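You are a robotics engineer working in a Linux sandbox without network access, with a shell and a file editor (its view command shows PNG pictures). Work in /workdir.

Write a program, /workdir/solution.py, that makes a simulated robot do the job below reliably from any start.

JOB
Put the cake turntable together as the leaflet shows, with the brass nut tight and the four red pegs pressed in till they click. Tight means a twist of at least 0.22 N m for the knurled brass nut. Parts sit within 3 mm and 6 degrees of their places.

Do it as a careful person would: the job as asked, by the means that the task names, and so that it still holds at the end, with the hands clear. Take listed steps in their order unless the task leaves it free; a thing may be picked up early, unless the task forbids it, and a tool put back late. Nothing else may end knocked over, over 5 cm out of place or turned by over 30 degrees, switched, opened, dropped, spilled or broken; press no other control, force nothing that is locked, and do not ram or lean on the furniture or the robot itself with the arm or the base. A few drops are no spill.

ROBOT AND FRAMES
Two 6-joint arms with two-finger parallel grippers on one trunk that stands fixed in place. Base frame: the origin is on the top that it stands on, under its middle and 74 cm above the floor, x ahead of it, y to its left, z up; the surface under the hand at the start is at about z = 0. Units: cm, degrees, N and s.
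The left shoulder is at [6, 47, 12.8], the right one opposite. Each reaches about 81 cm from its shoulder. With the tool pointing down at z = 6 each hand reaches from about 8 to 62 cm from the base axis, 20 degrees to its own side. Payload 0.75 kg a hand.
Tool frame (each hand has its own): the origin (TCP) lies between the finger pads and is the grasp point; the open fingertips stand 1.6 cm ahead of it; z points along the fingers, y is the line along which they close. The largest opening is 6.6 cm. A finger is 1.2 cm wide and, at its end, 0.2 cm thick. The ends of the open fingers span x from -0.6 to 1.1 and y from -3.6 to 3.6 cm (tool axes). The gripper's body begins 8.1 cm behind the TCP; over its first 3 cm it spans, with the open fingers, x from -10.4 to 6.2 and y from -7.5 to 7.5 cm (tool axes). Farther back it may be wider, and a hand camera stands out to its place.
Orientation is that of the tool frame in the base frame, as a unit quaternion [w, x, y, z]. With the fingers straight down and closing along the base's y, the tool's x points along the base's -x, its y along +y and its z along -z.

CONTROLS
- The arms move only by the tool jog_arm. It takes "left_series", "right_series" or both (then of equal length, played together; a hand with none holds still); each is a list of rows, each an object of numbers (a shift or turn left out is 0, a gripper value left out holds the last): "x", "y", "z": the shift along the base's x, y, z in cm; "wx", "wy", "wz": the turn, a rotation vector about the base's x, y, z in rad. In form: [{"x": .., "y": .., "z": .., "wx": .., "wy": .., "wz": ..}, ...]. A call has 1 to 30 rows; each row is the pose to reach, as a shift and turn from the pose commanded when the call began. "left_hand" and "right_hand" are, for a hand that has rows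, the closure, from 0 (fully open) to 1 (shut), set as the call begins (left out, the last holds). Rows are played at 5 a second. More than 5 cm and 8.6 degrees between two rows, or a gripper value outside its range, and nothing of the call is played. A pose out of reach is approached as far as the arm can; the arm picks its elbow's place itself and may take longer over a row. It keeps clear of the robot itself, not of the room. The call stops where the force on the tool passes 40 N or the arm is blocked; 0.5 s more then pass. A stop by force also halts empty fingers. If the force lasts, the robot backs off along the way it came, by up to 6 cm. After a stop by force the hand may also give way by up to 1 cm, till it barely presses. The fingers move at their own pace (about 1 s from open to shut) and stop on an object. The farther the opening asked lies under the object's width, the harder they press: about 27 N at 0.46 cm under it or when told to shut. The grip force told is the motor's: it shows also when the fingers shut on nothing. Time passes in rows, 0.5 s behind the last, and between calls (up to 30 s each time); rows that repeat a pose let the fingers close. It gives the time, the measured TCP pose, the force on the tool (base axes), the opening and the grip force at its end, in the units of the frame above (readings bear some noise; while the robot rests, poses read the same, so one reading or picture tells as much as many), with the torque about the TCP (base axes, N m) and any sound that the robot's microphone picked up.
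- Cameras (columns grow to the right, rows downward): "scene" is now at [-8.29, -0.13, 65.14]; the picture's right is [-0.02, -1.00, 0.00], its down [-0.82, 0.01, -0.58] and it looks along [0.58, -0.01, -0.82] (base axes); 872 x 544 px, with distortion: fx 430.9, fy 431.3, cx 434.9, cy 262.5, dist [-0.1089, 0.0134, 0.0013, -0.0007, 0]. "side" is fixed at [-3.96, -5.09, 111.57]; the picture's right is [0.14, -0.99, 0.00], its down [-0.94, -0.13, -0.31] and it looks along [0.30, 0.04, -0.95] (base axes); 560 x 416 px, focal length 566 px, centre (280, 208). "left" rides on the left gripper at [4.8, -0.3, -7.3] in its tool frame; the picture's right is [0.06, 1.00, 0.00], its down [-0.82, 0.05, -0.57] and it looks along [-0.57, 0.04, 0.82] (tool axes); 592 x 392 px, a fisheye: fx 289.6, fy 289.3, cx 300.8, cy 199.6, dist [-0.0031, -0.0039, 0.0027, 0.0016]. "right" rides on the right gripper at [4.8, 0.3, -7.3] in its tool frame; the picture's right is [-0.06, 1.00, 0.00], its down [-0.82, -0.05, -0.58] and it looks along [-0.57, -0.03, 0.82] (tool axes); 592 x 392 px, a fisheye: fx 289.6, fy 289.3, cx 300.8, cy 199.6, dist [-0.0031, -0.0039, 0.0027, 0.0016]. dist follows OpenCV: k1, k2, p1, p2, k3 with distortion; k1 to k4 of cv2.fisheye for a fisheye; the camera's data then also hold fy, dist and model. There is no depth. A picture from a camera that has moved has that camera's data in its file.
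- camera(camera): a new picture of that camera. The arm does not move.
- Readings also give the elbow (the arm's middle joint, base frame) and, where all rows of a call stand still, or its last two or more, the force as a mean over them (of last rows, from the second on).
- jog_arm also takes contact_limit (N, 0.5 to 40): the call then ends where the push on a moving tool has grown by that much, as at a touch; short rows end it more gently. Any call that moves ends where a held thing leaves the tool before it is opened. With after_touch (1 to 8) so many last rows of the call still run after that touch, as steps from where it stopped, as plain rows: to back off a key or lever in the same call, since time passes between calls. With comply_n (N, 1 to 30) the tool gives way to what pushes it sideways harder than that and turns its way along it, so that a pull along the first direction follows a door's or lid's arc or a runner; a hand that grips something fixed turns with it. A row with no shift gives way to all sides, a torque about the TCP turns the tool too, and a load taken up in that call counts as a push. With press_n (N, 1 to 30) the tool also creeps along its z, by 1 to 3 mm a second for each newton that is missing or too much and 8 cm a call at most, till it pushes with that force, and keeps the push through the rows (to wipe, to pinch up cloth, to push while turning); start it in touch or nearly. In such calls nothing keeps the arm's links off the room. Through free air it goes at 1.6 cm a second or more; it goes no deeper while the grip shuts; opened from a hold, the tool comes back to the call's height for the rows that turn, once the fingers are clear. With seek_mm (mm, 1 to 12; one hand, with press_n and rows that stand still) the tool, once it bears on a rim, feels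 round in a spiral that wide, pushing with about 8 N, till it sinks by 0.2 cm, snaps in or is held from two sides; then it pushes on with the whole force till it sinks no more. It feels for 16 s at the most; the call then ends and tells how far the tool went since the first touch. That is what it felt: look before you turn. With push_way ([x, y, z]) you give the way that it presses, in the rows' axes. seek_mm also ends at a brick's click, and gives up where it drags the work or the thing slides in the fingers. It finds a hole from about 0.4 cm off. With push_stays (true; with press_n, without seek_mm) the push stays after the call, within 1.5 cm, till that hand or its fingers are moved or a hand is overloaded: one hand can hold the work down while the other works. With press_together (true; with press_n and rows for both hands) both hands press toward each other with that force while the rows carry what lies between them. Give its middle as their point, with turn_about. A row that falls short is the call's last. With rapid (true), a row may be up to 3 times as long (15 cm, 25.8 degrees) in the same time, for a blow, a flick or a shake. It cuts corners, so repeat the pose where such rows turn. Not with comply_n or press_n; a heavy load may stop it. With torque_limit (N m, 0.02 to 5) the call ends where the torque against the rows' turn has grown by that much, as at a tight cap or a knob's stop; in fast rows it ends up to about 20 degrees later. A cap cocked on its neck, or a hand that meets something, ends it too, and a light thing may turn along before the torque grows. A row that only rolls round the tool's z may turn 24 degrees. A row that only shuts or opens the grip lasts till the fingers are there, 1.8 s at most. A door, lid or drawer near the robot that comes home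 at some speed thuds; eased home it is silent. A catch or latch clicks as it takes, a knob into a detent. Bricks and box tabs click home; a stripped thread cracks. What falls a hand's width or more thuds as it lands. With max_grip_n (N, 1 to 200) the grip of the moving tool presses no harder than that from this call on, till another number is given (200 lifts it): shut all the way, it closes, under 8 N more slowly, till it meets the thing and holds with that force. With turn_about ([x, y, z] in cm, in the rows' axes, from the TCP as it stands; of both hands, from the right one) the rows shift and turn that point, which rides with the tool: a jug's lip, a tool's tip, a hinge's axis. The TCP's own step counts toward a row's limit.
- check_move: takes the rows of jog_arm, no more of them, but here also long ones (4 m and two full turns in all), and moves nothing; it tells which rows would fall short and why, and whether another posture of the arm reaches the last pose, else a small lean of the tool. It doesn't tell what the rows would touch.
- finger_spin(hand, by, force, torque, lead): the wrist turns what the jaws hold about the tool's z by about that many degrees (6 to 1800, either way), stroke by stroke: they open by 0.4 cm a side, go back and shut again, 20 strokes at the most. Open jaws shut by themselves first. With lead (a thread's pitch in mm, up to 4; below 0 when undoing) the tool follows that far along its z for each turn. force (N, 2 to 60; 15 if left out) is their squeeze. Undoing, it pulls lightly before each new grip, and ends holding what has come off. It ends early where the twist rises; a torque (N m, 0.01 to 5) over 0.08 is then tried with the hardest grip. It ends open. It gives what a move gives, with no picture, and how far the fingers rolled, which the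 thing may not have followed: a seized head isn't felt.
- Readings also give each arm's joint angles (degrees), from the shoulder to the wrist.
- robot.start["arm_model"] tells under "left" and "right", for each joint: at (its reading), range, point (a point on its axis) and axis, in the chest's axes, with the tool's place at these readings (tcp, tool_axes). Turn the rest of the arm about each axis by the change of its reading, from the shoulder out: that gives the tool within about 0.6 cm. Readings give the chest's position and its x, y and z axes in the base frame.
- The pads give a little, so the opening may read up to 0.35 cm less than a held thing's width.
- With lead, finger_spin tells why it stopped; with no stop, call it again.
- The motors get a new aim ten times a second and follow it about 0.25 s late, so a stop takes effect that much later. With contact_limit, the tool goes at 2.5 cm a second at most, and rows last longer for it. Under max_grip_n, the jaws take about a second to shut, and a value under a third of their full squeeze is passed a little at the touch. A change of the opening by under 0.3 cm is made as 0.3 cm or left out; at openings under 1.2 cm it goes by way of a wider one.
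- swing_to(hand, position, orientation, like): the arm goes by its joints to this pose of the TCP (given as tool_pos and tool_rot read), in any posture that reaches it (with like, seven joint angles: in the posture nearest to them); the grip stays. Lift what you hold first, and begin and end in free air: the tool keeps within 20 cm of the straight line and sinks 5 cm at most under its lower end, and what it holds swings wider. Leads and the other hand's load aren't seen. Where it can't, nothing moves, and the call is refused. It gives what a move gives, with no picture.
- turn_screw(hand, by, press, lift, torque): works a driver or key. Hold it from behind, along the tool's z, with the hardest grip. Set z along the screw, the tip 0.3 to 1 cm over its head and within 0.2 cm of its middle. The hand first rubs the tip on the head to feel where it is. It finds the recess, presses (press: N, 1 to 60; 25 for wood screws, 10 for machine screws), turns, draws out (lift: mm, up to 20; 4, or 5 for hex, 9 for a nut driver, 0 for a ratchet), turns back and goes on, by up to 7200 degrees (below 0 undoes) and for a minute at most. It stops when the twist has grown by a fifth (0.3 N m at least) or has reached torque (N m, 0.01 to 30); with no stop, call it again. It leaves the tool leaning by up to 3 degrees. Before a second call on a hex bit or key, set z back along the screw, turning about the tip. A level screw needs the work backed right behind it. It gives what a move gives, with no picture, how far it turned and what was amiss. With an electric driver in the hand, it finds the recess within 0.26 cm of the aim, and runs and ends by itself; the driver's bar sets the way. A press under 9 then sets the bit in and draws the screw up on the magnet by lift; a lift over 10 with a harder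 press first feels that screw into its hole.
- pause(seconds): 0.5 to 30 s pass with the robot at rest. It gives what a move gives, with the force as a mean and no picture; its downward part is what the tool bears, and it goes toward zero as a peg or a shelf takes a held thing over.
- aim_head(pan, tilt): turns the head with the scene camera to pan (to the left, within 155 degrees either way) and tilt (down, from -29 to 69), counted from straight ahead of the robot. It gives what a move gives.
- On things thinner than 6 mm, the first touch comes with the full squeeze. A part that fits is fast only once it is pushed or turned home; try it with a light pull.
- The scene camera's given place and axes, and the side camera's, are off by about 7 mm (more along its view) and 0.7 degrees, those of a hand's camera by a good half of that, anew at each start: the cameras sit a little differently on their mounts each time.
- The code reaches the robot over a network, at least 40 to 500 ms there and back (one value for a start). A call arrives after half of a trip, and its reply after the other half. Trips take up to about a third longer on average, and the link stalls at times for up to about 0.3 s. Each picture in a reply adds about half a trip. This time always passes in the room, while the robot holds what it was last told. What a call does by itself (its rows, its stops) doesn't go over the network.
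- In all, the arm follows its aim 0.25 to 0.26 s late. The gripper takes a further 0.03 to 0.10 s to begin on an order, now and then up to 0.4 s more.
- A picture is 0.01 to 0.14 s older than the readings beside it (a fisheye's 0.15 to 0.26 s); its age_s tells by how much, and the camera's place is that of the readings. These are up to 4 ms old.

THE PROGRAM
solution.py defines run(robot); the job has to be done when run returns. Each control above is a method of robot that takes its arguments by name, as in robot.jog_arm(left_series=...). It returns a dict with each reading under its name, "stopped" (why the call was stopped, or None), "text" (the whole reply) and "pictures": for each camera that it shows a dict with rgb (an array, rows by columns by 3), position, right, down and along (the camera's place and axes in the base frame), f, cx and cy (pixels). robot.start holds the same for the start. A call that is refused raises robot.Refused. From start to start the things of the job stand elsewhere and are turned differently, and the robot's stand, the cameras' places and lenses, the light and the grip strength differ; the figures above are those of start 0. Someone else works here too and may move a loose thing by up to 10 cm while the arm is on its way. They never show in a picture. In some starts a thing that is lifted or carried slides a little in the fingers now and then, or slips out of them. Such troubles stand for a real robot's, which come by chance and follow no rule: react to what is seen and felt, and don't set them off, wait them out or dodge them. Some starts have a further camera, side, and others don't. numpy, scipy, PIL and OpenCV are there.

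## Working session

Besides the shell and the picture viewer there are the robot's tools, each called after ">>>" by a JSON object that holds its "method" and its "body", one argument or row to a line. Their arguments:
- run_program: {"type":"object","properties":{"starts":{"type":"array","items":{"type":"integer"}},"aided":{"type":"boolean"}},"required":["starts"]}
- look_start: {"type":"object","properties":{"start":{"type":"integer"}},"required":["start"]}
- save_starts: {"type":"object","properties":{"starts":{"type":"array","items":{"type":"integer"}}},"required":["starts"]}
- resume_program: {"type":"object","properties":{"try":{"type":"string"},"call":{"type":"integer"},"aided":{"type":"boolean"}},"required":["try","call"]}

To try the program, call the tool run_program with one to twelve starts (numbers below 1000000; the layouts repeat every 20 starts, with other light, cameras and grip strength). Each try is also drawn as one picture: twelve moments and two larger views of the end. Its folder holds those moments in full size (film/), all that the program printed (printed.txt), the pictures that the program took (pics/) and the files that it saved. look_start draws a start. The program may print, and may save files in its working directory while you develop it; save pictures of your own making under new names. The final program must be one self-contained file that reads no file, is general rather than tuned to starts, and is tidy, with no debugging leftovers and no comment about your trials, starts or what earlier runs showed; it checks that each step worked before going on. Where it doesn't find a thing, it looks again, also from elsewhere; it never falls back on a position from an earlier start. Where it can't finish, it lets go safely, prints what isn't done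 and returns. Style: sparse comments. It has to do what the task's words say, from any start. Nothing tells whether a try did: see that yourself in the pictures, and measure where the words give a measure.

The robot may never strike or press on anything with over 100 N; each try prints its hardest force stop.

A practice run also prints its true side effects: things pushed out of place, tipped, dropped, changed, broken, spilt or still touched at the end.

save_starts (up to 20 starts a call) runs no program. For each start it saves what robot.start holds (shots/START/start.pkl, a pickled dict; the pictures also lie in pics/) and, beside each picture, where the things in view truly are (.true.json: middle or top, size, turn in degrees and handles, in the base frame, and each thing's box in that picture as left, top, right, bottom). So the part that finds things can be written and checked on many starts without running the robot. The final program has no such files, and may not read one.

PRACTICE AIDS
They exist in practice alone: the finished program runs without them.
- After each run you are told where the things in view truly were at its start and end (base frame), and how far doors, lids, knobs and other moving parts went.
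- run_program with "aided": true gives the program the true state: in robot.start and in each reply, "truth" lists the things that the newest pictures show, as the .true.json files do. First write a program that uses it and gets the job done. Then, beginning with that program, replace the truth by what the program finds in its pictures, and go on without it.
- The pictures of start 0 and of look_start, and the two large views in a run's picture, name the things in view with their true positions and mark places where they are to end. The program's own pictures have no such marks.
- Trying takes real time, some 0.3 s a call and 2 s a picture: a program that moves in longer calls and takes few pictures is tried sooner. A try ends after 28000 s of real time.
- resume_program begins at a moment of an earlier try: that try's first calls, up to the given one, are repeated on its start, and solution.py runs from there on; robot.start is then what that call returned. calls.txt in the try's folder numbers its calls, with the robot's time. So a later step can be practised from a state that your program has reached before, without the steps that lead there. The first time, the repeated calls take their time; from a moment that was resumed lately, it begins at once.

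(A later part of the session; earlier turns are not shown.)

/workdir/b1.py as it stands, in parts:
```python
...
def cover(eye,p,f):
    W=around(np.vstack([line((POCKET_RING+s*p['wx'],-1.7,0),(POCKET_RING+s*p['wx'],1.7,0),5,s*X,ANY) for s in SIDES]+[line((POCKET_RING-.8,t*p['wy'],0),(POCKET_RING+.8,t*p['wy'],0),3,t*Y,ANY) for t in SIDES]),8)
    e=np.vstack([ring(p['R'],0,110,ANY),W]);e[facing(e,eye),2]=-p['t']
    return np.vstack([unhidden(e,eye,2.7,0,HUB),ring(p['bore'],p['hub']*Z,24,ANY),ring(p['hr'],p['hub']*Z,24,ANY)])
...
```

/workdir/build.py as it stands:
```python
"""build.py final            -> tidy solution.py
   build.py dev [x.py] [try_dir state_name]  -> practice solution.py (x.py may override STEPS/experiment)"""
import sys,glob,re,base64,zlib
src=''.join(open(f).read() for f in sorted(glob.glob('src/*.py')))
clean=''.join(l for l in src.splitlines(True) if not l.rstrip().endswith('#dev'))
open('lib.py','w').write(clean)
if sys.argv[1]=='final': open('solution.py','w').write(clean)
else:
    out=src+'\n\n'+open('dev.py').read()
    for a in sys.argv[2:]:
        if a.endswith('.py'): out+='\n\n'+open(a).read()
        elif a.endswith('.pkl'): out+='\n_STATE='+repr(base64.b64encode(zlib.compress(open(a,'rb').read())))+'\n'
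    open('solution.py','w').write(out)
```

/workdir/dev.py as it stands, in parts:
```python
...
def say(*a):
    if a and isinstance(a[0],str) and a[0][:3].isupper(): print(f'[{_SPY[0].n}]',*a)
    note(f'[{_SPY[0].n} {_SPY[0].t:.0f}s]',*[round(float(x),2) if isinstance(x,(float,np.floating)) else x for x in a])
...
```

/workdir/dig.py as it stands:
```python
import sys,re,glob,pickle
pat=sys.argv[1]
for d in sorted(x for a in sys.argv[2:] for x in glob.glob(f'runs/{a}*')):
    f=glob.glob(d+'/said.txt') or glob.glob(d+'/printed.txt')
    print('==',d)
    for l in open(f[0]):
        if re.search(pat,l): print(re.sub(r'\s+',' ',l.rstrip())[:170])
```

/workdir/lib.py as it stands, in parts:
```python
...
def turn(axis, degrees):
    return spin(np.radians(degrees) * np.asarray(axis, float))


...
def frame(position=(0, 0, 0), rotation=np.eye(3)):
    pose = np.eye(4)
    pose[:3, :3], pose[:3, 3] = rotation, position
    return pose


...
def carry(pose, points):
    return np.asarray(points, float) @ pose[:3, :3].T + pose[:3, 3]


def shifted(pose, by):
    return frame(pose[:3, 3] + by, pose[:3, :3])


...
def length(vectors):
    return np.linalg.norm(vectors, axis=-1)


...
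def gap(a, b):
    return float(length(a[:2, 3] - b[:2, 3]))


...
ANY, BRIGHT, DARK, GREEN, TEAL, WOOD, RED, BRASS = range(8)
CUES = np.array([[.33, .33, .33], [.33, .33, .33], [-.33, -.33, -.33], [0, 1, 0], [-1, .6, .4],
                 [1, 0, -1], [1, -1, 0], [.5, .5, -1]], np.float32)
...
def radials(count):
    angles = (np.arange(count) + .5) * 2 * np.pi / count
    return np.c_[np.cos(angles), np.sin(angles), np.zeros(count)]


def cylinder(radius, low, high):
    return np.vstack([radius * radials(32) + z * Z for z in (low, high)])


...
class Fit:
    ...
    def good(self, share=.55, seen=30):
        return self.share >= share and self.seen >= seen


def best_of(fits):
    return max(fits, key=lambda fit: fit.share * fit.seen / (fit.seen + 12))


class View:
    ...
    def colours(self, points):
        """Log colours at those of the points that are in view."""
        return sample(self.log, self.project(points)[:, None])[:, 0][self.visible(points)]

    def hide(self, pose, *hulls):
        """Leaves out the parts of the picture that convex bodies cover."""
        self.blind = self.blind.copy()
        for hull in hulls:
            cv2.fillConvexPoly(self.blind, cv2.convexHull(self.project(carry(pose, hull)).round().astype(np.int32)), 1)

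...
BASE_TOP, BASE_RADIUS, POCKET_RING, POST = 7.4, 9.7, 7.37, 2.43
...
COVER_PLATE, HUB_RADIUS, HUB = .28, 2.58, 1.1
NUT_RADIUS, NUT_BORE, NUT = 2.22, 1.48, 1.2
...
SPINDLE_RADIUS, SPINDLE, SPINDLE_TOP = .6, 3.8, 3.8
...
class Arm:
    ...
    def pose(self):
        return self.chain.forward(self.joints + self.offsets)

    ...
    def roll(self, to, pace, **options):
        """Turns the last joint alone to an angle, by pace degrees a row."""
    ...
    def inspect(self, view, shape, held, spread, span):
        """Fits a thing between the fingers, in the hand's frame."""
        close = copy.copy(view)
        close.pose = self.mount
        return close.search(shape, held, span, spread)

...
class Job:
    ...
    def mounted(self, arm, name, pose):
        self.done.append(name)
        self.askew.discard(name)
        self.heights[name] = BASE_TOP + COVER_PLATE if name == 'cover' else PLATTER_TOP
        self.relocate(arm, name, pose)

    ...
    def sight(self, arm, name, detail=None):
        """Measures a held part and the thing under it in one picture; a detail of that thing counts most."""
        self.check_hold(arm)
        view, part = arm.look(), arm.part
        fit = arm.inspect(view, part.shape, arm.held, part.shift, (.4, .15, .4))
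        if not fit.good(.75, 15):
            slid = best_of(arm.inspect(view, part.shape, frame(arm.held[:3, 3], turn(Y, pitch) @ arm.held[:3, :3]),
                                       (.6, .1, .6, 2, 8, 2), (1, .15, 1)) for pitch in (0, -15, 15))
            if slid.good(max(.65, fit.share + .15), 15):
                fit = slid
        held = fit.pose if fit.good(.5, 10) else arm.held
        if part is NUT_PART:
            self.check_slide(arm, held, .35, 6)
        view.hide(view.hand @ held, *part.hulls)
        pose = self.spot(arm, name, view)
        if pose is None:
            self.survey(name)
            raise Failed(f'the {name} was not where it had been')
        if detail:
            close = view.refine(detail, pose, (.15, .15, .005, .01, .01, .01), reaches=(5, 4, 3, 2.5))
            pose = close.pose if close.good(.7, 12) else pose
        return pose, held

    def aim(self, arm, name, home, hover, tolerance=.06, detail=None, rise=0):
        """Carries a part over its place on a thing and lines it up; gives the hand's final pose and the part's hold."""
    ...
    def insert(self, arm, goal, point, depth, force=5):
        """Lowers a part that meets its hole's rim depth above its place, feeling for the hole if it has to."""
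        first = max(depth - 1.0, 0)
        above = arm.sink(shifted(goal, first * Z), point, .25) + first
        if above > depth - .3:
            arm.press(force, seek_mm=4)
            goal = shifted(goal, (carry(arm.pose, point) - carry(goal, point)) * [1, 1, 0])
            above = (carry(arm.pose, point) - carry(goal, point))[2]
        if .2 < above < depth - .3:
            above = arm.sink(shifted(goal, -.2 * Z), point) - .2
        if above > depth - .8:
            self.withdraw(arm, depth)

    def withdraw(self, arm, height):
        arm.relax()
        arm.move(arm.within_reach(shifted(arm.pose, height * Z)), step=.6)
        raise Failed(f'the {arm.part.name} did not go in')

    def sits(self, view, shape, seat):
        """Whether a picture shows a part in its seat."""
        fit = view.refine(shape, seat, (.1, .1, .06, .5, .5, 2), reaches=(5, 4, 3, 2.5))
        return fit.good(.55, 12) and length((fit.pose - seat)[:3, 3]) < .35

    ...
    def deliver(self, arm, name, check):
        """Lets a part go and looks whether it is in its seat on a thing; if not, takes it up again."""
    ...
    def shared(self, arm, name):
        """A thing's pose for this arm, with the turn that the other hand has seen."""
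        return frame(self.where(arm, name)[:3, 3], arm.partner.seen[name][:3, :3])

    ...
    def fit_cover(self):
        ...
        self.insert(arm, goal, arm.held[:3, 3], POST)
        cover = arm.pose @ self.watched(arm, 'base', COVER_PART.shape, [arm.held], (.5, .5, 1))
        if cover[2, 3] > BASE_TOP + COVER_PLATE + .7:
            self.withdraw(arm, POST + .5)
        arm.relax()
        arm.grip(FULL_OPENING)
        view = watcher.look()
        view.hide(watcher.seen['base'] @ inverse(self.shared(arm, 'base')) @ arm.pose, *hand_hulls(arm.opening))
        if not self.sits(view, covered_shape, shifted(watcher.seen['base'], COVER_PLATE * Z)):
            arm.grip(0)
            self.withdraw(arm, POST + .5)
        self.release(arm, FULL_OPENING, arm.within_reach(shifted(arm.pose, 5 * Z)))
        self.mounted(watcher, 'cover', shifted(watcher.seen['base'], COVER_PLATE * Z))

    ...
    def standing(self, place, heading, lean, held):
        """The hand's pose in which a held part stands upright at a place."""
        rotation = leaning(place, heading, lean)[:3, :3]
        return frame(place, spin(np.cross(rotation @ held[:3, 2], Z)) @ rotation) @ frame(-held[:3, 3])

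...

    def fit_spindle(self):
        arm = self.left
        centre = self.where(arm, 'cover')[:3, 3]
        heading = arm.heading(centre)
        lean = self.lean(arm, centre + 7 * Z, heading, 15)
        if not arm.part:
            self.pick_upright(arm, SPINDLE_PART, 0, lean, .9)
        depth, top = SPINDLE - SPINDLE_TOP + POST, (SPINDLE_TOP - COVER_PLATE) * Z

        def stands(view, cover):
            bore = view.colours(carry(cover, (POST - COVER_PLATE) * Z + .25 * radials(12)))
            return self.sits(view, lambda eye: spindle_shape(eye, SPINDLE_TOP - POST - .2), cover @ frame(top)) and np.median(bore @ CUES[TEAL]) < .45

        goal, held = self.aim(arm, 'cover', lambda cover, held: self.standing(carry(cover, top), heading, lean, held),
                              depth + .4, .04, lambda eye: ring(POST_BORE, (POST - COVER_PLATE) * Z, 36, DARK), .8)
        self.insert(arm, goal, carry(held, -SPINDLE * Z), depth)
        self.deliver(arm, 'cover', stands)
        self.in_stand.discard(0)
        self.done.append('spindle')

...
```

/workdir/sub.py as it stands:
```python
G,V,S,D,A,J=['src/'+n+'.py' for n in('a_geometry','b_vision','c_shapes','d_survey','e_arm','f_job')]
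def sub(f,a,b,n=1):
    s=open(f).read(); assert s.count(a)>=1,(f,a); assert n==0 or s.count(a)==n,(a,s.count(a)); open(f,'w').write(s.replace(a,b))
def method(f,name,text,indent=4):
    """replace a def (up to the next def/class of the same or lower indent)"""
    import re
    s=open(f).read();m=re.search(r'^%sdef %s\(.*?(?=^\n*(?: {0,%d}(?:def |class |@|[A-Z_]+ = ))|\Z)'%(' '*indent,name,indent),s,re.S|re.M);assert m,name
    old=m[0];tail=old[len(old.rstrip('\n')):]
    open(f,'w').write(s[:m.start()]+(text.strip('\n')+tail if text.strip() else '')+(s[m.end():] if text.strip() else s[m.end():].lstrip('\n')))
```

```bash
cd /workdir; cat > e5.py <<'E'
from sub import *
sub(J,"""            slid = best_of(arm.inspect(view, part.shape, frame(arm.held[:3, 3], turn(Y, pitch) @ arm.held[:3, :3]),""",
"""            slid = best_of(arm.inspect(view, part.shape, frame(arm.picked[:3, 3], turn(Y, pitch) @ arm.picked[:3, :3]),""")
sub(J,"                fit = slid\n","                fit, arm.held = slid, slid.pose\n")
sub(J,"""        if above > depth - .8:
            self.withdraw(arm, depth)
""","""        return above
""")
sub(J,'''feeling for the hole if it has to."""''','''feeling for the hole if need be; tells what is left."""''')
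sub(J,"""        self.insert(arm, goal, carry(held, -SPINDLE * Z), depth)
""","""        if self.insert(arm, goal, carry(held, -SPINDLE * Z), depth) > .75:
            self.withdraw(arm, depth)
""")
s=open(J).read();i=s.index("        def stands(view, cover):");j=s.index("        goal, held = self.aim(arm, 'cover', lambda cover, held: self.standing(carry(cover, top)")
open(J,'w').write(s[:i]+s[j:])
sub(J,"self.deliver(arm, 'cover', stands)","self.deliver(arm, 'cover', self.spindle_stands)")
sub(J,"""    def fit_spindle(self):""","""    def spindle_stands(self, view, cover):
        \"\"\"A seated spindle hides the post's teal bore and does not show across the nut's face.\"\"\"
        bore = view.colours(carry(cover, (POST - COVER_PLATE) * Z + .3 * radials(12))) @ CUES[TEAL]
        view.hide(cover @ frame((SPINDLE_TOP - COVER_PLATE) * Z), cylinder(SPINDLE_RADIUS + .15, POST - SPINDLE_TOP, .15))
        face = view.colours(carry(cover, (HUB + NUT + .1) * Z + 1.9 * radials(60))) @ CUES[BRASS]
        say('bore', np.sort(bore)[-3], np.sort(face / np.minimum(np.roll(face, 7), np.roll(face, -7)))[:3], len(face))  #dev
        return np.sum(bore > .25) < 3 and np.sum(face < .4 * np.minimum(np.roll(face, 7), np.roll(face, -7))) < 2

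    def fit_spindle(self):""")
sub(J,"def sits(self, view, shape, seat):","def sits(self, view, shape, seat, play=.35):")
sub(J,"return fit.good(.55, 12) and length((fit.pose - seat)[:3, 3]) < .35","return fit.good(.55, 12) and gap(fit.pose, seat) < play and abs(fit.pose[2, 3] - seat[2, 3]) < .3")
sub(J,"""        if not self.sits(view, covered_shape, shifted(watcher.seen['base'], COVER_PLATE * Z)):""","""        seat = frame((*cover[:2, 3] + (watcher.seen['base'] - self.shared(arm, 'base'))[:2, 3], watcher.seen['base'][2, 3] + COVER_PLATE),
                     watcher.seen['base'][:3, :3])
        if not self.sits(view, covered_shape, seat, .6):""")
sub(J,"self.mounted(watcher, 'cover', shifted(watcher.seen['base'], COVER_PLATE * Z))","self.mounted(watcher, 'cover', seat)")
E
python3 e5.py; python3 build.py dev; python3 dig.py '\] sits' 025 026 027 | grep -v == | awk '{print $NF}' | sort -n | head -12 | tr '\n' ' '
```

```text
0.52 0.59 0.62 0.64 0.66 0.71 0.72 0.72 0.73 0.75 0.76 0.76 
```

>>> {"method": "run_program", "body": {
  "starts": [100,101,102,103,104,105,106,107,108,109,110,111],
  "aided": true
}}

```text
start 100: the program ran to its end; ended at 785 s after 474 calls; force stops 0; side effects: none; picture: runs/030_start100/film.png
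truly, at the start (base frame, cm): turntable base middle [39.5, -2.4, 5.7], turned -84.0 degrees; roller middle [24.0, -4.0, 3.5], turned 0.0 degrees; roller middle [24.1, -8.7, 3.5], turned 0.0 degrees; roller middle [24.1, -13.4, 3.5], turned 0.0 degrees; roller middle [24.1, -18.1, 3.5], turned 0.0 degrees; roller middle [24.2, -22.8, 3.5], turned 0.0 degrees; roller middle [24.2, -27.5, 3.5], turned 0.0 degrees; roller middle [24.2, -32.2, 3.5], turned 0.0 degrees; roller middle [24.3, -36.9, 3.5], turned 0.0 degrees; roller cover middle [41.6, -26.8, 2.1], turned -80.0 degrees; steel spindle middle [23.1, 17.8, 3.7], turned -90.0 degrees; turntable platter middle [40.1, 33.2, 2.7], turned -90.0 degrees; knurled brass nut middle [24.3, 8.5, 2.0], turned -90.0 degrees; stop peg middle [22.9, 36.2, 3.4], turned -90.0 degrees; stop peg middle [23.0, 31.6, 3.4], turned -90.0 degrees; stop peg middle [23.0, 27.0, 3.4], turned -90.0 degrees
truly, at the end (base frame, cm): turntable base middle [36.3, 2.4, 5.7], turned -89.0 degrees; roller middle [36.1, 9.6, 7.1], turned 91.0 degrees; roller middle [41.3, 7.6, 7.1], turned 46.0 degrees; roller middle [43.6, 2.5, 7.1], turned 1.0 degrees; roller middle [31.0, 7.3, 7.1], turned -44.0 degrees; roller middle [41.6, -2.7, 7.1], turned -44.0 degrees; roller middle [28.9, 2.2, 7.1], turned 1.0 degrees; roller middle [36.4, -4.9, 7.1], turned -89.0 degrees; roller middle [31.2, -3.0, 7.1], turned 46.0 degrees; roller cover middle [36.2, 2.3, 8.1], turned -43.0 degrees; steel spindle middle [36.3, 2.4, 9.3], turned -98.0 degrees; turntable platter middle [36.4, 2.3, 9.9], turned -80.0 degrees; knurled brass nut middle [36.3, 2.4, 9.4], turned -107.0 degrees; stop peg middle [40.1, 7.7, 11.6], turned -79.0 degrees; stop peg middle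 [31.0, 6.1, 11.6], turned -95.0 degrees; stop peg middle [32.6, -3.1, 11.6], turned -103.0 degrees
[186] TROUBLE the roller left the hand
[187] LOST roller 0.0
The turntable is assembled.

start 101: the program ran to its end; ended at 1023 s after 680 calls; force stops 0; side effects: none; picture: runs/030_start101/film.png
truly, at the start (base frame, cm): turntable base middle [40.3, 2.6, 5.7], turned -90.0 degrees; roller middle [23.1, -4.4, 3.5], turned 0.0 degrees; roller middle [23.1, -9.1, 3.5], turned 0.0 degrees; roller middle [23.1, -13.8, 3.5], turned 0.0 degrees; roller middle [23.1, -18.5, 3.5], turned 0.0 degrees; roller middle [23.0, -23.2, 3.5], turned 0.0 degrees; roller middle [23.0, -27.9, 3.5], turned 0.0 degrees; roller middle [23.0, -32.6, 3.5], turned 0.0 degrees; roller middle [23.0, -37.3, 3.5], turned 0.0 degrees; roller cover middle [40.4, -27.4, 2.1], turned -80.0 degrees; steel spindle middle [22.4, 17.4, 3.7], turned -90.0 degrees; turntable platter middle [39.6, 32.6, 2.7], turned -90.0 degrees; knurled brass nut middle [23.5, 8.1, 2.0], turned -90.0 degrees; stop peg middle [22.4, 35.8, 3.4], turned -90.0 degrees; stop peg middle [22.4, 31.2, 3.4], turned -90.0 degrees; stop peg middle [22.4, 26.6, 3.4], turned -90.0 degrees
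truly, at the end (base frame, cm): turntable base middle [38.8, 5.4, 5.7], turned -82.0 degrees; roller middle [46.0, 6.5, 7.1], turned 9.0 degrees; roller middle [43.2, 11.3, 7.1], turned 53.0 degrees; roller middle [33.0, 9.7, 7.1], turned -36.0 degrees; roller middle [44.6, 1.1, 7.1], turned -36.0 degrees; roller middle [39.9, -1.9, 7.1], turned -82.0 degrees; roller middle [34.4, -0.5, 7.1], turned 54.0 degrees; roller cover middle [38.8, 5.3, 8.1], turned -37.0 degrees; steel spindle middle [38.8, 5.3, 9.3], turned -94.0 degrees; turntable platter middle [32.0, 10.1, 8.2], turned -97.0 degrees; knurled brass nut middle [38.8, 5.4, 9.4], turned -125.0 degrees; stop peg middle [35.9, 15.2, 10.4], turned -101.0 degrees; stop peg middle [22.5, 31.3, 3.4], turned -94.0 degrees; stop peg middle [22.4, 26.6, 3.4], turned -90.0 degrees; stop peg middle [22.4, 22.0, 3.4], turned -90.0 degrees
[40] TROUBLE the base was not where it had been
[51] TROUBLE the roller did not go in
[349] TROUBLE the spindle did not go in
[448] TROUBLE the peg did not go in
[483] TROUBLE the peg did not go in
[498] TROUBLE the peg did not go in
[518] TROUBLE the peg did not go in
[531] TROUBLE the platter is not to be seen
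[545] TROUBLE the platter is not to be seen
[559] TROUBLE the platter is not to be seen
[573] TROUBLE the platter is not to be seen
[587] TROUBLE the platter is not to be seen
[601] TROUBLE the platter is not to be seen
[615] TROUBLE the platter is not to be seen
[629] TROUBLE the platter is not to be seen
[643] TROUBLE the platter is not to be seen
[657] TROUBLE the platter is not to be seen
[671] TROUBLE the platter is not to be seen
Gave up: the platter is not to be seen
Not done: 3 pegs

start 102: the program ran to its end; ended at 788 s after 490 calls; force stops 0; side effects: none; picture: runs/030_start102/film.png
truly, at the start (base frame, cm): turntable base middle [40.5, 2.7, 5.7], turned -89.0 degrees; roller middle [23.4, -4.6, 3.5], turned 1.0 degrees; roller middle [23.4, -9.3, 3.5], turned 1.0 degrees; roller middle [23.5, -14.0, 3.5], turned 1.0 degrees; roller middle [23.6, -18.7, 3.5], turned 1.0 degrees; roller middle [23.6, -23.4, 3.5], turned 1.0 degrees; roller middle [23.7, -28.1, 3.5], turned 1.0 degrees; roller middle [23.7, -32.8, 3.5], turned 1.0 degrees; roller middle [23.8, -37.5, 3.5], turned 1.0 degrees; roller cover middle [41.1, -27.3, 2.1], turned -79.0 degrees; steel spindle middle [22.3, 17.3, 3.7], turned -89.0 degrees; turntable platter middle [39.3, 32.7, 2.7], turned -89.0 degrees; knurled brass nut middle [23.6, 8.0, 2.0], turned -89.0 degrees; stop peg middle [22.0, 35.7, 3.4], turned -89.0 degrees; stop peg middle [22.1, 31.1, 3.4], turned -89.0 degrees; stop peg middle [22.2, 26.5, 3.4], turned -89.0 degrees
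truly, at the end (base frame, cm): turntable base middle [39.2, 5.1, 5.7], turned -82.0 degrees; roller middle [46.4, 6.1, 7.1], turned 8.0 degrees; roller middle [38.2, 12.3, 7.1], turned 98.0 degrees; roller middle [43.7, 11.0, 7.1], turned 52.0 degrees; roller middle [33.4, 9.5, 7.1], turned -37.0 degrees; roller middle [45.0, 0.6, 7.1], turned -38.0 degrees; roller middle [31.9, 4.2, 7.1], turned 8.0 degrees; roller middle [40.1, -2.2, 7.1], turned -82.0 degrees; roller middle [34.7, -0.7, 7.1], turned 53.0 degrees; roller cover middle [39.2, 5.1, 8.1], turned -37.0 degrees; steel spindle middle [39.2, 5.1, 9.3], turned -87.0 degrees; turntable platter middle [39.2, 5.0, 9.9], turned -77.0 degrees; knurled brass nut middle [39.2, 5.1, 9.4], turned -116.0 degrees; stop peg middle [42.7, 10.6, 11.6], turned -76.0 degrees; stop peg middle [33.6, 8.5, 11.6], turned -90.0 degrees; stop peg middle [35.7, -0.5, 11.6], turned -106.0 degrees
[438] TROUBLE the peg did not go in
[473] TROUBLE the peg did not go in
The turntable is assembled.

start 103: the program ran to its end; ended at 674 s after 434 calls; force stops 0; side effects: none; picture: runs/030_start103/film.png
truly, at the start (base frame, cm): turntable base middle [37.2, 3.0, 5.7], turned -90.0 degrees; roller middle [20.0, -4.0, 3.5], turned 0.0 degrees; roller middle [20.0, -8.7, 3.5], turned 0.0 degrees; roller middle [20.0, -13.4, 3.5], turned 0.0 degrees; roller middle [20.0, -18.1, 3.5], turned 0.0 degrees; roller middle [20.0, -22.8, 3.5], turned 0.0 degrees; roller middle [20.0, -27.5, 3.5], turned 0.0 degrees; roller middle [20.0, -32.2, 3.5], turned 0.0 degrees; roller middle [20.0, -36.9, 3.5], turned 0.0 degrees; roller cover middle [37.4, -27.0, 2.1], turned -80.0 degrees; steel spindle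 middle [19.2, 17.8, 3.7], turned -90.0 degrees; turntable platter middle [36.4, 33.0, 2.7], turned -90.0 degrees; knurled brass nut middle [20.4, 8.5, 2.0], turned -90.0 degrees; stop peg middle [19.2, 36.2, 3.4], turned -90.0 degrees; stop peg middle [19.2, 31.6, 3.4], turned -90.0 degrees; stop peg middle [19.2, 27.0, 3.4], turned -90.0 degrees
truly, at the end (base frame, cm): turntable base middle [37.2, 3.0, 5.7], turned -90.0 degrees; roller middle [37.2, 10.4, 7.1], turned 90.0 degrees; roller middle [42.3, 8.1, 7.1], turned 45.0 degrees; roller middle [44.6, 3.0, 7.1], turned 0.0 degrees; roller middle [32.0, 8.1, 7.1], turned -45.0 degrees; roller middle [42.4, -2.2, 7.1], turned -45.0 degrees; roller middle [30.0, 3.0, 7.1], turned 0.0 degrees; roller middle [37.2, -4.3, 7.1], turned -90.0 degrees; roller middle [32.0, -2.2, 7.1], turned 45.0 degrees; roller cover middle [37.1, 3.0, 8.1], turned -45.0 degrees; steel spindle middle [37.2, 3.0, 9.3], turned -85.0 degrees; turntable platter middle [37.3, 3.0, 9.9], turned -83.0 degrees; knurled brass nut middle [37.2, 3.0, 9.4], turned -82.0 degrees; stop peg middle [41.3, 8.2, 11.6], turned -70.0 degrees; stop peg middle [32.1, 7.0, 11.6], turned -85.0 degrees; stop peg middle [33.2, -2.2, 11.6], turned -95.0 degrees
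The turntable is assembled.

start 104: the program ran to its end; ended at 731 s after 470 calls; force stops 0; side effects: none; picture: runs/030_start104/film.png
truly, at the start (base frame, cm): turntable base middle [41.7, 2.1, 5.7], turned -91.0 degrees; roller middle [24.4, -4.7, 3.5], turned -1.0 degrees; roller middle [24.3, -9.4, 3.5], turned -1.0 degrees; roller middle [24.3, -14.1, 3.5], turned -1.0 degrees; roller middle [24.2, -18.8, 3.5], turned -1.0 degrees; roller middle [24.2, -23.5, 3.5], turned -1.0 degrees; roller middle [24.1, -28.2, 3.5], turned -1.0 degrees; roller middle [24.1, -32.9, 3.5], turned -1.0 degrees; roller middle [24.0, -37.6, 3.5], turned -1.0 degrees; roller cover middle [41.5, -27.9, 2.1], turned -81.0 degrees; steel spindle middle [23.9, 17.1, 3.7], turned -91.0 degrees; turntable platter middle [41.2, 32.1, 2.7], turned -91.0 degrees; knurled brass nut middle [24.9, 7.8, 2.0], turned -91.0 degrees; stop peg middle [24.1, 35.5, 3.4], turned -91.0 degrees; stop peg middle [24.0, 30.9, 3.4], turned -91.0 degrees; stop peg middle [24.0, 26.3, 3.4], turned -91.0 degrees
truly, at the end (base frame, cm): turntable base middle [39.6, 5.2, 5.7], turned -81.0 degrees; roller middle [46.8, 6.4, 7.1], turned 9.0 degrees; roller middle [38.4, 12.4, 7.1], turned 99.0 degrees; roller middle [43.8, 11.2, 7.1], turned 54.0 degrees; roller middle [33.7, 9.5, 7.1], turned -36.0 degrees; roller middle [45.6, 0.9, 7.1], turned -36.0 degrees; roller middle [32.3, 4.1, 7.1], turned 9.0 degrees; roller middle [40.7, -2.1, 7.1], turned -81.0 degrees; roller middle [35.2, -0.7, 7.1], turned 54.0 degrees; roller cover middle [39.6, 5.3, 8.1], turned -38.0 degrees; steel spindle middle [39.5, 5.3, 9.3], turned -96.0 degrees; turntable platter middle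 [39.6, 5.2, 9.9], turned -77.0 degrees; knurled brass nut middle [39.6, 5.2, 9.4], turned -118.0 degrees; stop peg middle [43.1, 10.9, 11.6], turned -82.0 degrees; stop peg middle [34.0, 8.7, 11.6], turned -95.0 degrees; stop peg middle [36.2, -0.3, 11.7], turned -101.0 degrees
[362] TROUBLE the peg did not go in
The turntable is assembled.

start 105: the program ran to its end; ended at 866 s after 619 calls; force stops 0; side effects: none; picture: runs/030_start105/film.png
truly, at the start (base frame, cm): turntable base middle [42.2, 3.0, 5.7], turned -90.0 degrees; roller middle [25.0, -4.0, 3.5], turned 0.0 degrees; roller middle [25.0, -8.7, 3.5], turned 0.0 degrees; roller middle [25.0, -13.4, 3.5], turned 0.0 degrees; roller middle [25.0, -18.1, 3.5], turned 0.0 degrees; roller middle [25.0, -22.8, 3.5], turned 0.0 degrees; roller middle [25.0, -27.5, 3.5], turned 0.0 degrees; roller middle [25.0, -32.2, 3.5], turned 0.0 degrees; roller middle [25.0, -36.9, 3.5], turned 0.0 degrees; roller cover middle [42.4, -27.0, 2.1], turned -80.0 degrees; steel spindle middle [24.2, 17.8, 3.7], turned -90.0 degrees; turntable platter middle [41.4, 33.0, 2.7], turned -90.0 degrees; knurled brass nut middle [25.4, 8.5, 2.0], turned -90.0 degrees; stop peg middle [24.2, 36.2, 3.4], turned -90.0 degrees; stop peg middle [24.2, 31.6, 3.4], turned -90.0 degrees; stop peg middle [24.2, 27.0, 3.4], turned -90.0 degrees
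truly, at the end (base frame, cm): turntable base middle [40.4, 5.9, 5.7], turned -80.0 degrees; roller middle [47.7, 7.2, 7.1], turned 10.0 degrees; roller middle [39.2, 13.1, 7.1], turned 100.0 degrees; roller middle [44.6, 12.0, 7.1], turned 56.0 degrees; roller middle [34.5, 10.0, 7.1], turned -35.0 degrees; roller middle [46.4, 1.8, 7.1], turned -35.0 degrees; roller middle [33.1, 4.7, 7.1], turned 10.0 degrees; roller middle [41.7, -1.4, 7.1], turned -80.0 degrees; roller middle [36.2, -0.1, 7.1], turned 55.0 degrees; roller cover middle [40.4, 6.0, 8.1], turned -33.0 degrees; steel spindle middle [40.4, 5.9, 9.3], turned -97.0 degrees; turntable platter middle [40.4, 5.8, 9.9], turned -79.0 degrees; knurled brass nut middle [40.4, 5.9, 9.4], turned -122.0 degrees; stop peg middle [44.1, 11.3, 11.6], turned -86.0 degrees; stop peg middle [34.9, 9.6, 11.6], turned -93.0 degrees; stop peg middle [36.7, 0.4, 11.6], turned -102.0 degrees
[544] TROUBLE the peg did not go in
The turntable is assembled.

start 106: the program ran to its end; ended at 720 s after 516 calls; force stops 0; side effects: none; picture: runs/030_start106/film.png
truly, at the start (base frame, cm): turntable base middle [37.2, 3.0, 5.7], turned -90.0 degrees; roller middle [20.0, -4.0, 3.5], turned 0.0 degrees; roller middle [20.0, -8.7, 3.5], turned 0.0 degrees; roller middle [20.0, -13.4, 3.5], turned 0.0 degrees; roller middle [20.0, -18.1, 3.5], turned 0.0 degrees; roller middle [20.0, -22.8, 3.5], turned 0.0 degrees; roller middle [20.0, -27.5, 3.5], turned 0.0 degrees; roller middle [20.0, -32.2, 3.5], turned 0.0 degrees; roller middle [20.0, -36.9, 3.5], turned 0.0 degrees; roller cover middle [37.4, -27.0, 2.1], turned -80.0 degrees; steel spindle middle [19.2, 17.8, 3.7], turned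 -90.0 degrees; turntable platter middle [36.4, 33.0, 2.7], turned -90.0 degrees; knurled brass nut middle [20.4, 8.5, 2.0], turned -90.0 degrees; stop peg middle [19.2, 36.2, 3.4], turned -90.0 degrees; stop peg middle [19.2, 31.6, 3.4], turned -90.0 degrees; stop peg middle [19.2, 27.0, 3.4], turned -90.0 degrees
truly, at the end (base frame, cm): turntable base middle [37.2, 3.0, 5.7], turned -90.0 degrees; roller middle [37.2, 10.4, 7.1], turned 90.0 degrees; roller middle [42.4, 8.2, 7.1], turned 45.0 degrees; roller middle [44.6, 3.0, 7.1], turned 0.0 degrees; roller middle [32.1, 8.2, 7.1], turned -45.0 degrees; roller middle [42.4, -2.2, 7.1], turned -45.0 degrees; roller middle [29.9, 3.1, 7.1], turned 0.0 degrees; roller middle [37.1, -4.4, 7.1], turned -90.0 degrees; roller middle [32.0, -2.1, 7.1], turned 45.0 degrees; roller cover middle [37.2, 3.0, 8.1], turned -46.0 degrees; steel spindle middle [37.2, 3.0, 9.3], turned -88.0 degrees; turntable platter middle [37.1, 2.9, 9.9], turned -95.0 degrees; knurled brass nut middle [37.2, 3.0, 9.4], turned -85.0 degrees; stop peg middle [42.2, 7.2, 11.7], turned -87.0 degrees; stop peg middle [32.9, 8.0, 11.6], turned -98.0 degrees; stop peg middle [32.1, -1.3, 11.6], turned -100.0 degrees
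The turntable is assembled.

start 107: the program ran to its end; ended at 748 s after 551 calls; force stops 0; side effects: none; picture: runs/030_start107/film.png
truly, at the start (base frame, cm): turntable base middle [42.2, 3.0, 5.7], turned -90.0 degrees; roller middle [25.0, -4.0, 3.5], turned 0.0 degrees; roller middle [25.0, -8.7, 3.5], turned 0.0 degrees; roller middle [25.0, -13.4, 3.5], turned 0.0 degrees; roller middle [25.0, -18.1, 3.5], turned 0.0 degrees; roller middle [25.0, -22.8, 3.5], turned 0.0 degrees; roller middle [25.0, -27.5, 3.5], turned 0.0 degrees; roller middle [25.0, -32.2, 3.5], turned 0.0 degrees; roller middle [25.0, -36.9, 3.5], turned 0.0 degrees; roller cover middle [42.4, -27.0, 2.1], turned -80.0 degrees; steel spindle middle [24.2, 17.8, 3.7], turned -90.0 degrees; turntable platter middle [41.4, 33.0, 2.7], turned -90.0 degrees; knurled brass nut middle [25.4, 8.5, 2.0], turned -90.0 degrees; stop peg middle [24.2, 36.2, 3.4], turned -90.0 degrees; stop peg middle [24.2, 31.6, 3.4], turned -90.0 degrees; stop peg middle [24.2, 27.0, 3.4], turned -90.0 degrees
truly, at the end (base frame, cm): turntable base middle [39.6, 6.4, 5.7], turned -80.0 degrees; roller middle [46.8, 7.6, 7.1], turned 10.0 degrees; roller middle [38.3, 13.5, 7.1], turned 100.0 degrees; roller middle [43.8, 12.4, 7.1], turned 55.0 degrees; roller middle [33.7, 10.5, 7.1], turned -35.0 degrees; roller middle [45.6, 2.1, 7.1], turned -36.0 degrees; roller middle [32.4, 5.1, 7.1], turned 10.0 degrees; roller middle [40.9, -0.9, 7.1], turned -80.0 degrees; roller middle [35.3, 0.3, 7.1], turned 55.0 degrees; roller cover middle [39.6, 6.3, 8.1], turned -34.0 degrees; steel spindle middle [39.6, 6.3, 9.3], turned -103.0 degrees; turntable platter middle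 [39.7, 6.3, 9.9], turned -77.0 degrees; knurled brass nut middle [39.6, 6.4, 9.4], turned -118.0 degrees; stop peg middle [43.2, 11.9, 11.6], turned -80.0 degrees; stop peg middle [34.1, 9.8, 11.6], turned -93.0 degrees; stop peg middle [36.1, 0.7, 11.6], turned -102.0 degrees
[399] TROUBLE the peg did not go in
[423] TROUBLE the peg did not go in
[490] TROUBLE the peg did not go in
[510] TROUBLE the peg did not go in
The turntable is assembled.

start 108: the program ran to its end; ended at 785 s after 467 calls; force stops 0; side effects: none; picture: runs/030_start108/film.png
truly, at the start (base frame, cm): turntable base middle [38.8, 7.2, 5.7], turned -86.0 degrees; roller middle [22.7, -5.0, 3.5], turned -1.0 degrees; roller middle [22.6, -9.7, 3.5], turned -1.0 degrees; roller middle [22.5, -14.4, 3.5], turned -1.0 degrees; roller middle [22.4, -19.1, 3.5], turned -1.0 degrees; roller middle [22.3, -23.8, 3.5], turned -1.0 degrees; roller middle [22.1, -28.5, 3.5], turned -1.0 degrees; roller middle [22.0, -33.2, 3.5], turned -1.0 degrees; roller middle [21.9, -37.9, 3.5], turned -1.0 degrees; roller cover middle [39.6, -28.4, 2.1], turned -81.0 degrees; steel spindle middle [22.4, 16.8, 3.7], turned -91.0 degrees; turntable platter middle [40.0, 31.6, 2.7], turned -91.0 degrees; knurled brass nut middle [23.4, 7.5, 2.0], turned -91.0 degrees; stop peg middle [22.9, 35.2, 3.4], turned -91.0 degrees; stop peg middle [22.8, 30.6, 3.4], turned -91.0 degrees; stop peg middle [22.7, 26.0, 3.4], turned -91.0 degrees
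truly, at the end (base frame, cm): turntable base middle [38.8, 7.2, 5.7], turned -86.0 degrees; roller middle [46.1, 7.7, 7.1], turned 4.0 degrees; roller middle [38.4, 14.4, 7.1], turned 94.0 degrees; roller middle [43.7, 12.8, 7.1], turned 48.0 degrees; roller middle [33.4, 12.0, 7.1], turned -42.0 degrees; roller middle [44.3, 2.3, 7.1], turned -41.0 degrees; roller middle [31.6, 6.8, 7.1], turned 4.0 degrees; roller middle [39.2, -0.1, 7.1], turned -87.0 degrees; roller middle [33.9, 1.7, 7.1], turned 49.0 degrees; roller cover middle [38.8, 7.3, 8.1], turned -43.0 degrees; steel spindle middle [38.8, 7.2, 9.3], turned -92.0 degrees; turntable platter middle [38.9, 7.1, 9.9], turned -78.0 degrees; knurled brass nut middle [38.8, 7.2, 9.4], turned -132.0 degrees; stop peg middle [42.4, 12.7, 11.6], turned -78.0 degrees; stop peg middle [33.3, 10.7, 11.6], turned -90.0 degrees; stop peg middle [35.3, 1.6, 11.6], turned -97.0 degrees
The turntable is assembled.

start 109: the program ran to its end; ended at 787 s after 567 calls; force stops 0; side effects: none; picture: runs/030_start109/film.png
truly, at the start (base frame, cm): turntable base middle [41.8, -2.9, 5.7], turned -90.0 degrees; roller middle [24.6, -9.8, 3.5], turned 0.0 degrees; roller middle [24.6, -14.5, 3.5], turned 0.0 degrees; roller middle [24.5, -19.2, 3.5], turned 0.0 degrees; roller middle [24.5, -23.9, 3.5], turned 0.0 degrees; roller middle [24.5, -28.6, 3.5], turned 0.0 degrees; roller middle [24.4, -33.3, 3.5], turned 0.0 degrees; roller middle [24.4, -38.0, 3.5], turned 0.0 degrees; roller middle [24.4, -42.7, 3.5], turned 0.0 degrees; roller cover middle [41.8, -32.9, 2.1], turned -80.0 degrees; steel spindle middle [23.9, 12.0, 3.7], turned -90.0 degrees; turntable platter middle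 [41.2, 27.1, 2.7], turned -90.0 degrees; knurled brass nut middle [25.1, 2.7, 2.0], turned -90.0 degrees; stop peg middle [24.1, 30.4, 3.4], turned -90.0 degrees; stop peg middle [24.0, 25.8, 3.4], turned -90.0 degrees; stop peg middle [24.0, 21.2, 3.4], turned -90.0 degrees
truly, at the end (base frame, cm): turntable base middle [37.8, 3.8, 5.7], turned -90.0 degrees; roller middle [45.2, 3.7, 7.1], turned 0.0 degrees; roller middle [37.9, 11.0, 7.1], turned 90.0 degrees; roller middle [43.0, 9.0, 7.1], turned 45.0 degrees; roller middle [32.8, 8.9, 7.1], turned -45.0 degrees; roller middle [43.0, -1.5, 7.1], turned -45.0 degrees; roller middle [30.6, 3.8, 7.1], turned 0.0 degrees; roller middle [37.8, -3.6, 7.1], turned -90.0 degrees; roller middle [32.6, -1.4, 7.1], turned 44.0 degrees; roller cover middle [37.8, 3.7, 8.1], turned -46.0 degrees; steel spindle middle [37.8, 3.8, 9.3], turned -84.0 degrees; turntable platter middle [37.9, 3.7, 9.9], turned -93.0 degrees; knurled brass nut middle [37.8, 3.8, 9.4], turned -141.0 degrees; stop peg middle [42.8, 8.1, 11.6], turned -80.0 degrees; stop peg middle [33.5, 8.6, 11.6], turned -90.0 degrees; stop peg middle [32.9, -0.7, 11.6], turned -97.0 degrees
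[252] TROUBLE the nut did not go in
[272] TROUBLE the nut had slid in the fingers
[303] TROUBLE the nut did not go in
[438] TROUBLE the peg did not go in
[483] TROUBLE the peg did not go in
[502] TROUBLE the peg did not go in
The turntable is assembled.

start 110: the program ran to its end; ended at 873 s after 557 calls; force stops 0; side effects: none; picture: runs/030_start110/film.png
truly, at the start (base frame, cm): turntable base middle [42.2, 3.0, 5.7], turned -90.0 degrees; roller middle [25.0, -4.0, 3.5], turned 0.0 degrees; roller middle [25.0, -8.7, 3.5], turned 0.0 degrees; roller middle [25.0, -13.4, 3.5], turned 0.0 degrees; roller middle [25.0, -18.1, 3.5], turned 0.0 degrees; roller middle [25.0, -22.8, 3.5], turned 0.0 degrees; roller middle [25.0, -27.5, 3.5], turned 0.0 degrees; roller middle [25.0, -32.2, 3.5], turned 0.0 degrees; roller middle [25.0, -36.9, 3.5], turned 0.0 degrees; roller cover middle [42.4, -27.0, 2.1], turned -80.0 degrees; steel spindle middle [24.2, 17.8, 3.7], turned -90.0 degrees; turntable platter middle [41.4, 33.0, 2.7], turned -90.0 degrees; knurled brass nut middle [25.4, 8.5, 2.0], turned -90.0 degrees; stop peg middle [24.2, 36.2, 3.4], turned -90.0 degrees; stop peg middle [24.2, 31.6, 3.4], turned -90.0 degrees; stop peg middle [24.2, 27.0, 3.4], turned -90.0 degrees
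truly, at the end (base frame, cm): turntable base middle [39.8, 6.3, 5.7], turned -82.0 degrees; roller middle [47.1, 7.4, 7.1], turned 8.0 degrees; roller middle [38.7, 13.5, 7.1], turned 99.0 degrees; roller middle [44.1, 12.2, 7.1], turned 53.0 degrees; roller middle [33.9, 10.7, 7.1], turned -36.0 degrees; roller middle [45.7, 2.0, 7.1], turned -37.0 degrees; roller middle [32.7, 5.2, 7.1], turned 8.0 degrees; roller middle [40.9, -1.0, 7.1], turned -82.0 degrees; roller middle [35.5, 0.4, 7.1], turned 53.0 degrees; roller cover middle [39.8, 6.3, 8.1], turned -37.0 degrees; steel spindle middle [39.8, 6.3, 9.3], turned -94.0 degrees; turntable platter middle [39.9, 6.4, 9.9], turned -76.0 degrees; knurled brass nut middle [39.8, 6.3, 9.4], turned 70.0 degrees; stop peg middle [43.3, 12.0, 11.6], turned -77.0 degrees; stop peg middle [34.3, 9.8, 11.6], turned -92.0 degrees; stop peg middle [36.5, 0.7, 11.7], turned -98.0 degrees
[498] TROUBLE the peg did not go in
The turntable is assembled.

start 111: the program ran to its end; ended at 682 s after 509 calls; force stops 0; side effects: none; picture: runs/030_start111/film.png
truly, at the start (base frame, cm): turntable base middle [42.4, 0.3, 5.7], turned -90.0 degrees; roller middle [25.0, -4.0, 3.5], turned 0.0 degrees; roller middle [25.0, -8.7, 3.5], turned 0.0 degrees; roller middle [25.0, -13.4, 3.5], turned 0.0 degrees; roller middle [25.0, -18.1, 3.5], turned 0.0 degrees; roller middle [25.0, -22.8, 3.5], turned 0.0 degrees; roller middle [25.0, -27.5, 3.5], turned 0.0 degrees; roller middle [25.0, -32.2, 3.5], turned 0.0 degrees; roller middle [25.0, -36.9, 3.5], turned 0.0 degrees; roller cover middle [42.4, -27.0, 2.1], turned -80.0 degrees; steel spindle middle [24.2, 17.8, 3.7], turned -90.0 degrees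; turntable platter middle [41.4, 33.0, 2.7], turned -90.0 degrees; knurled brass nut middle [25.4, 8.5, 2.0], turned -90.0 degrees; stop peg middle [24.2, 36.2, 3.4], turned -90.0 degrees; stop peg middle [24.2, 31.6, 3.4], turned -90.0 degrees; stop peg middle [24.2, 27.0, 3.4], turned -90.0 degrees
truly, at the end (base frame, cm): turntable base middle [39.2, 4.6, 5.7], turned -84.0 degrees; roller middle [46.5, 5.3, 7.1], turned 6.0 degrees; roller middle [38.5, 11.8, 7.1], turned 96.0 degrees; roller middle [43.7, 10.2, 7.1], turned 51.0 degrees; roller middle [33.6, 9.1, 7.1], turned -39.0 degrees; roller middle [44.9, 0.0, 7.1], turned -39.0 degrees; roller middle [32.0, 3.9, 7.1], turned 7.0 degrees; roller middle [39.9, -2.7, 7.1], turned -84.0 degrees; roller middle [34.6, -1.0, 7.1], turned 51.0 degrees; roller cover middle [39.2, 4.6, 8.1], turned -41.0 degrees; steel spindle middle [39.2, 4.6, 9.3], turned -97.0 degrees; turntable platter middle [39.3, 4.5, 9.9], turned -85.0 degrees; knurled brass nut middle [39.2, 4.6, 9.4], turned -120.0 degrees; stop peg middle [43.5, 9.6, 11.6], turned -86.0 degrees; stop peg middle [34.2, 8.8, 11.6], turned -101.0 degrees; stop peg middle [35.0, -0.5, 11.6], turned -105.0 degrees
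[243] TROUBLE the left arm was stopped on its way
[244] LOST nut 0.0
[415] TROUBLE the peg did not go in
The turntable is assembled.
```

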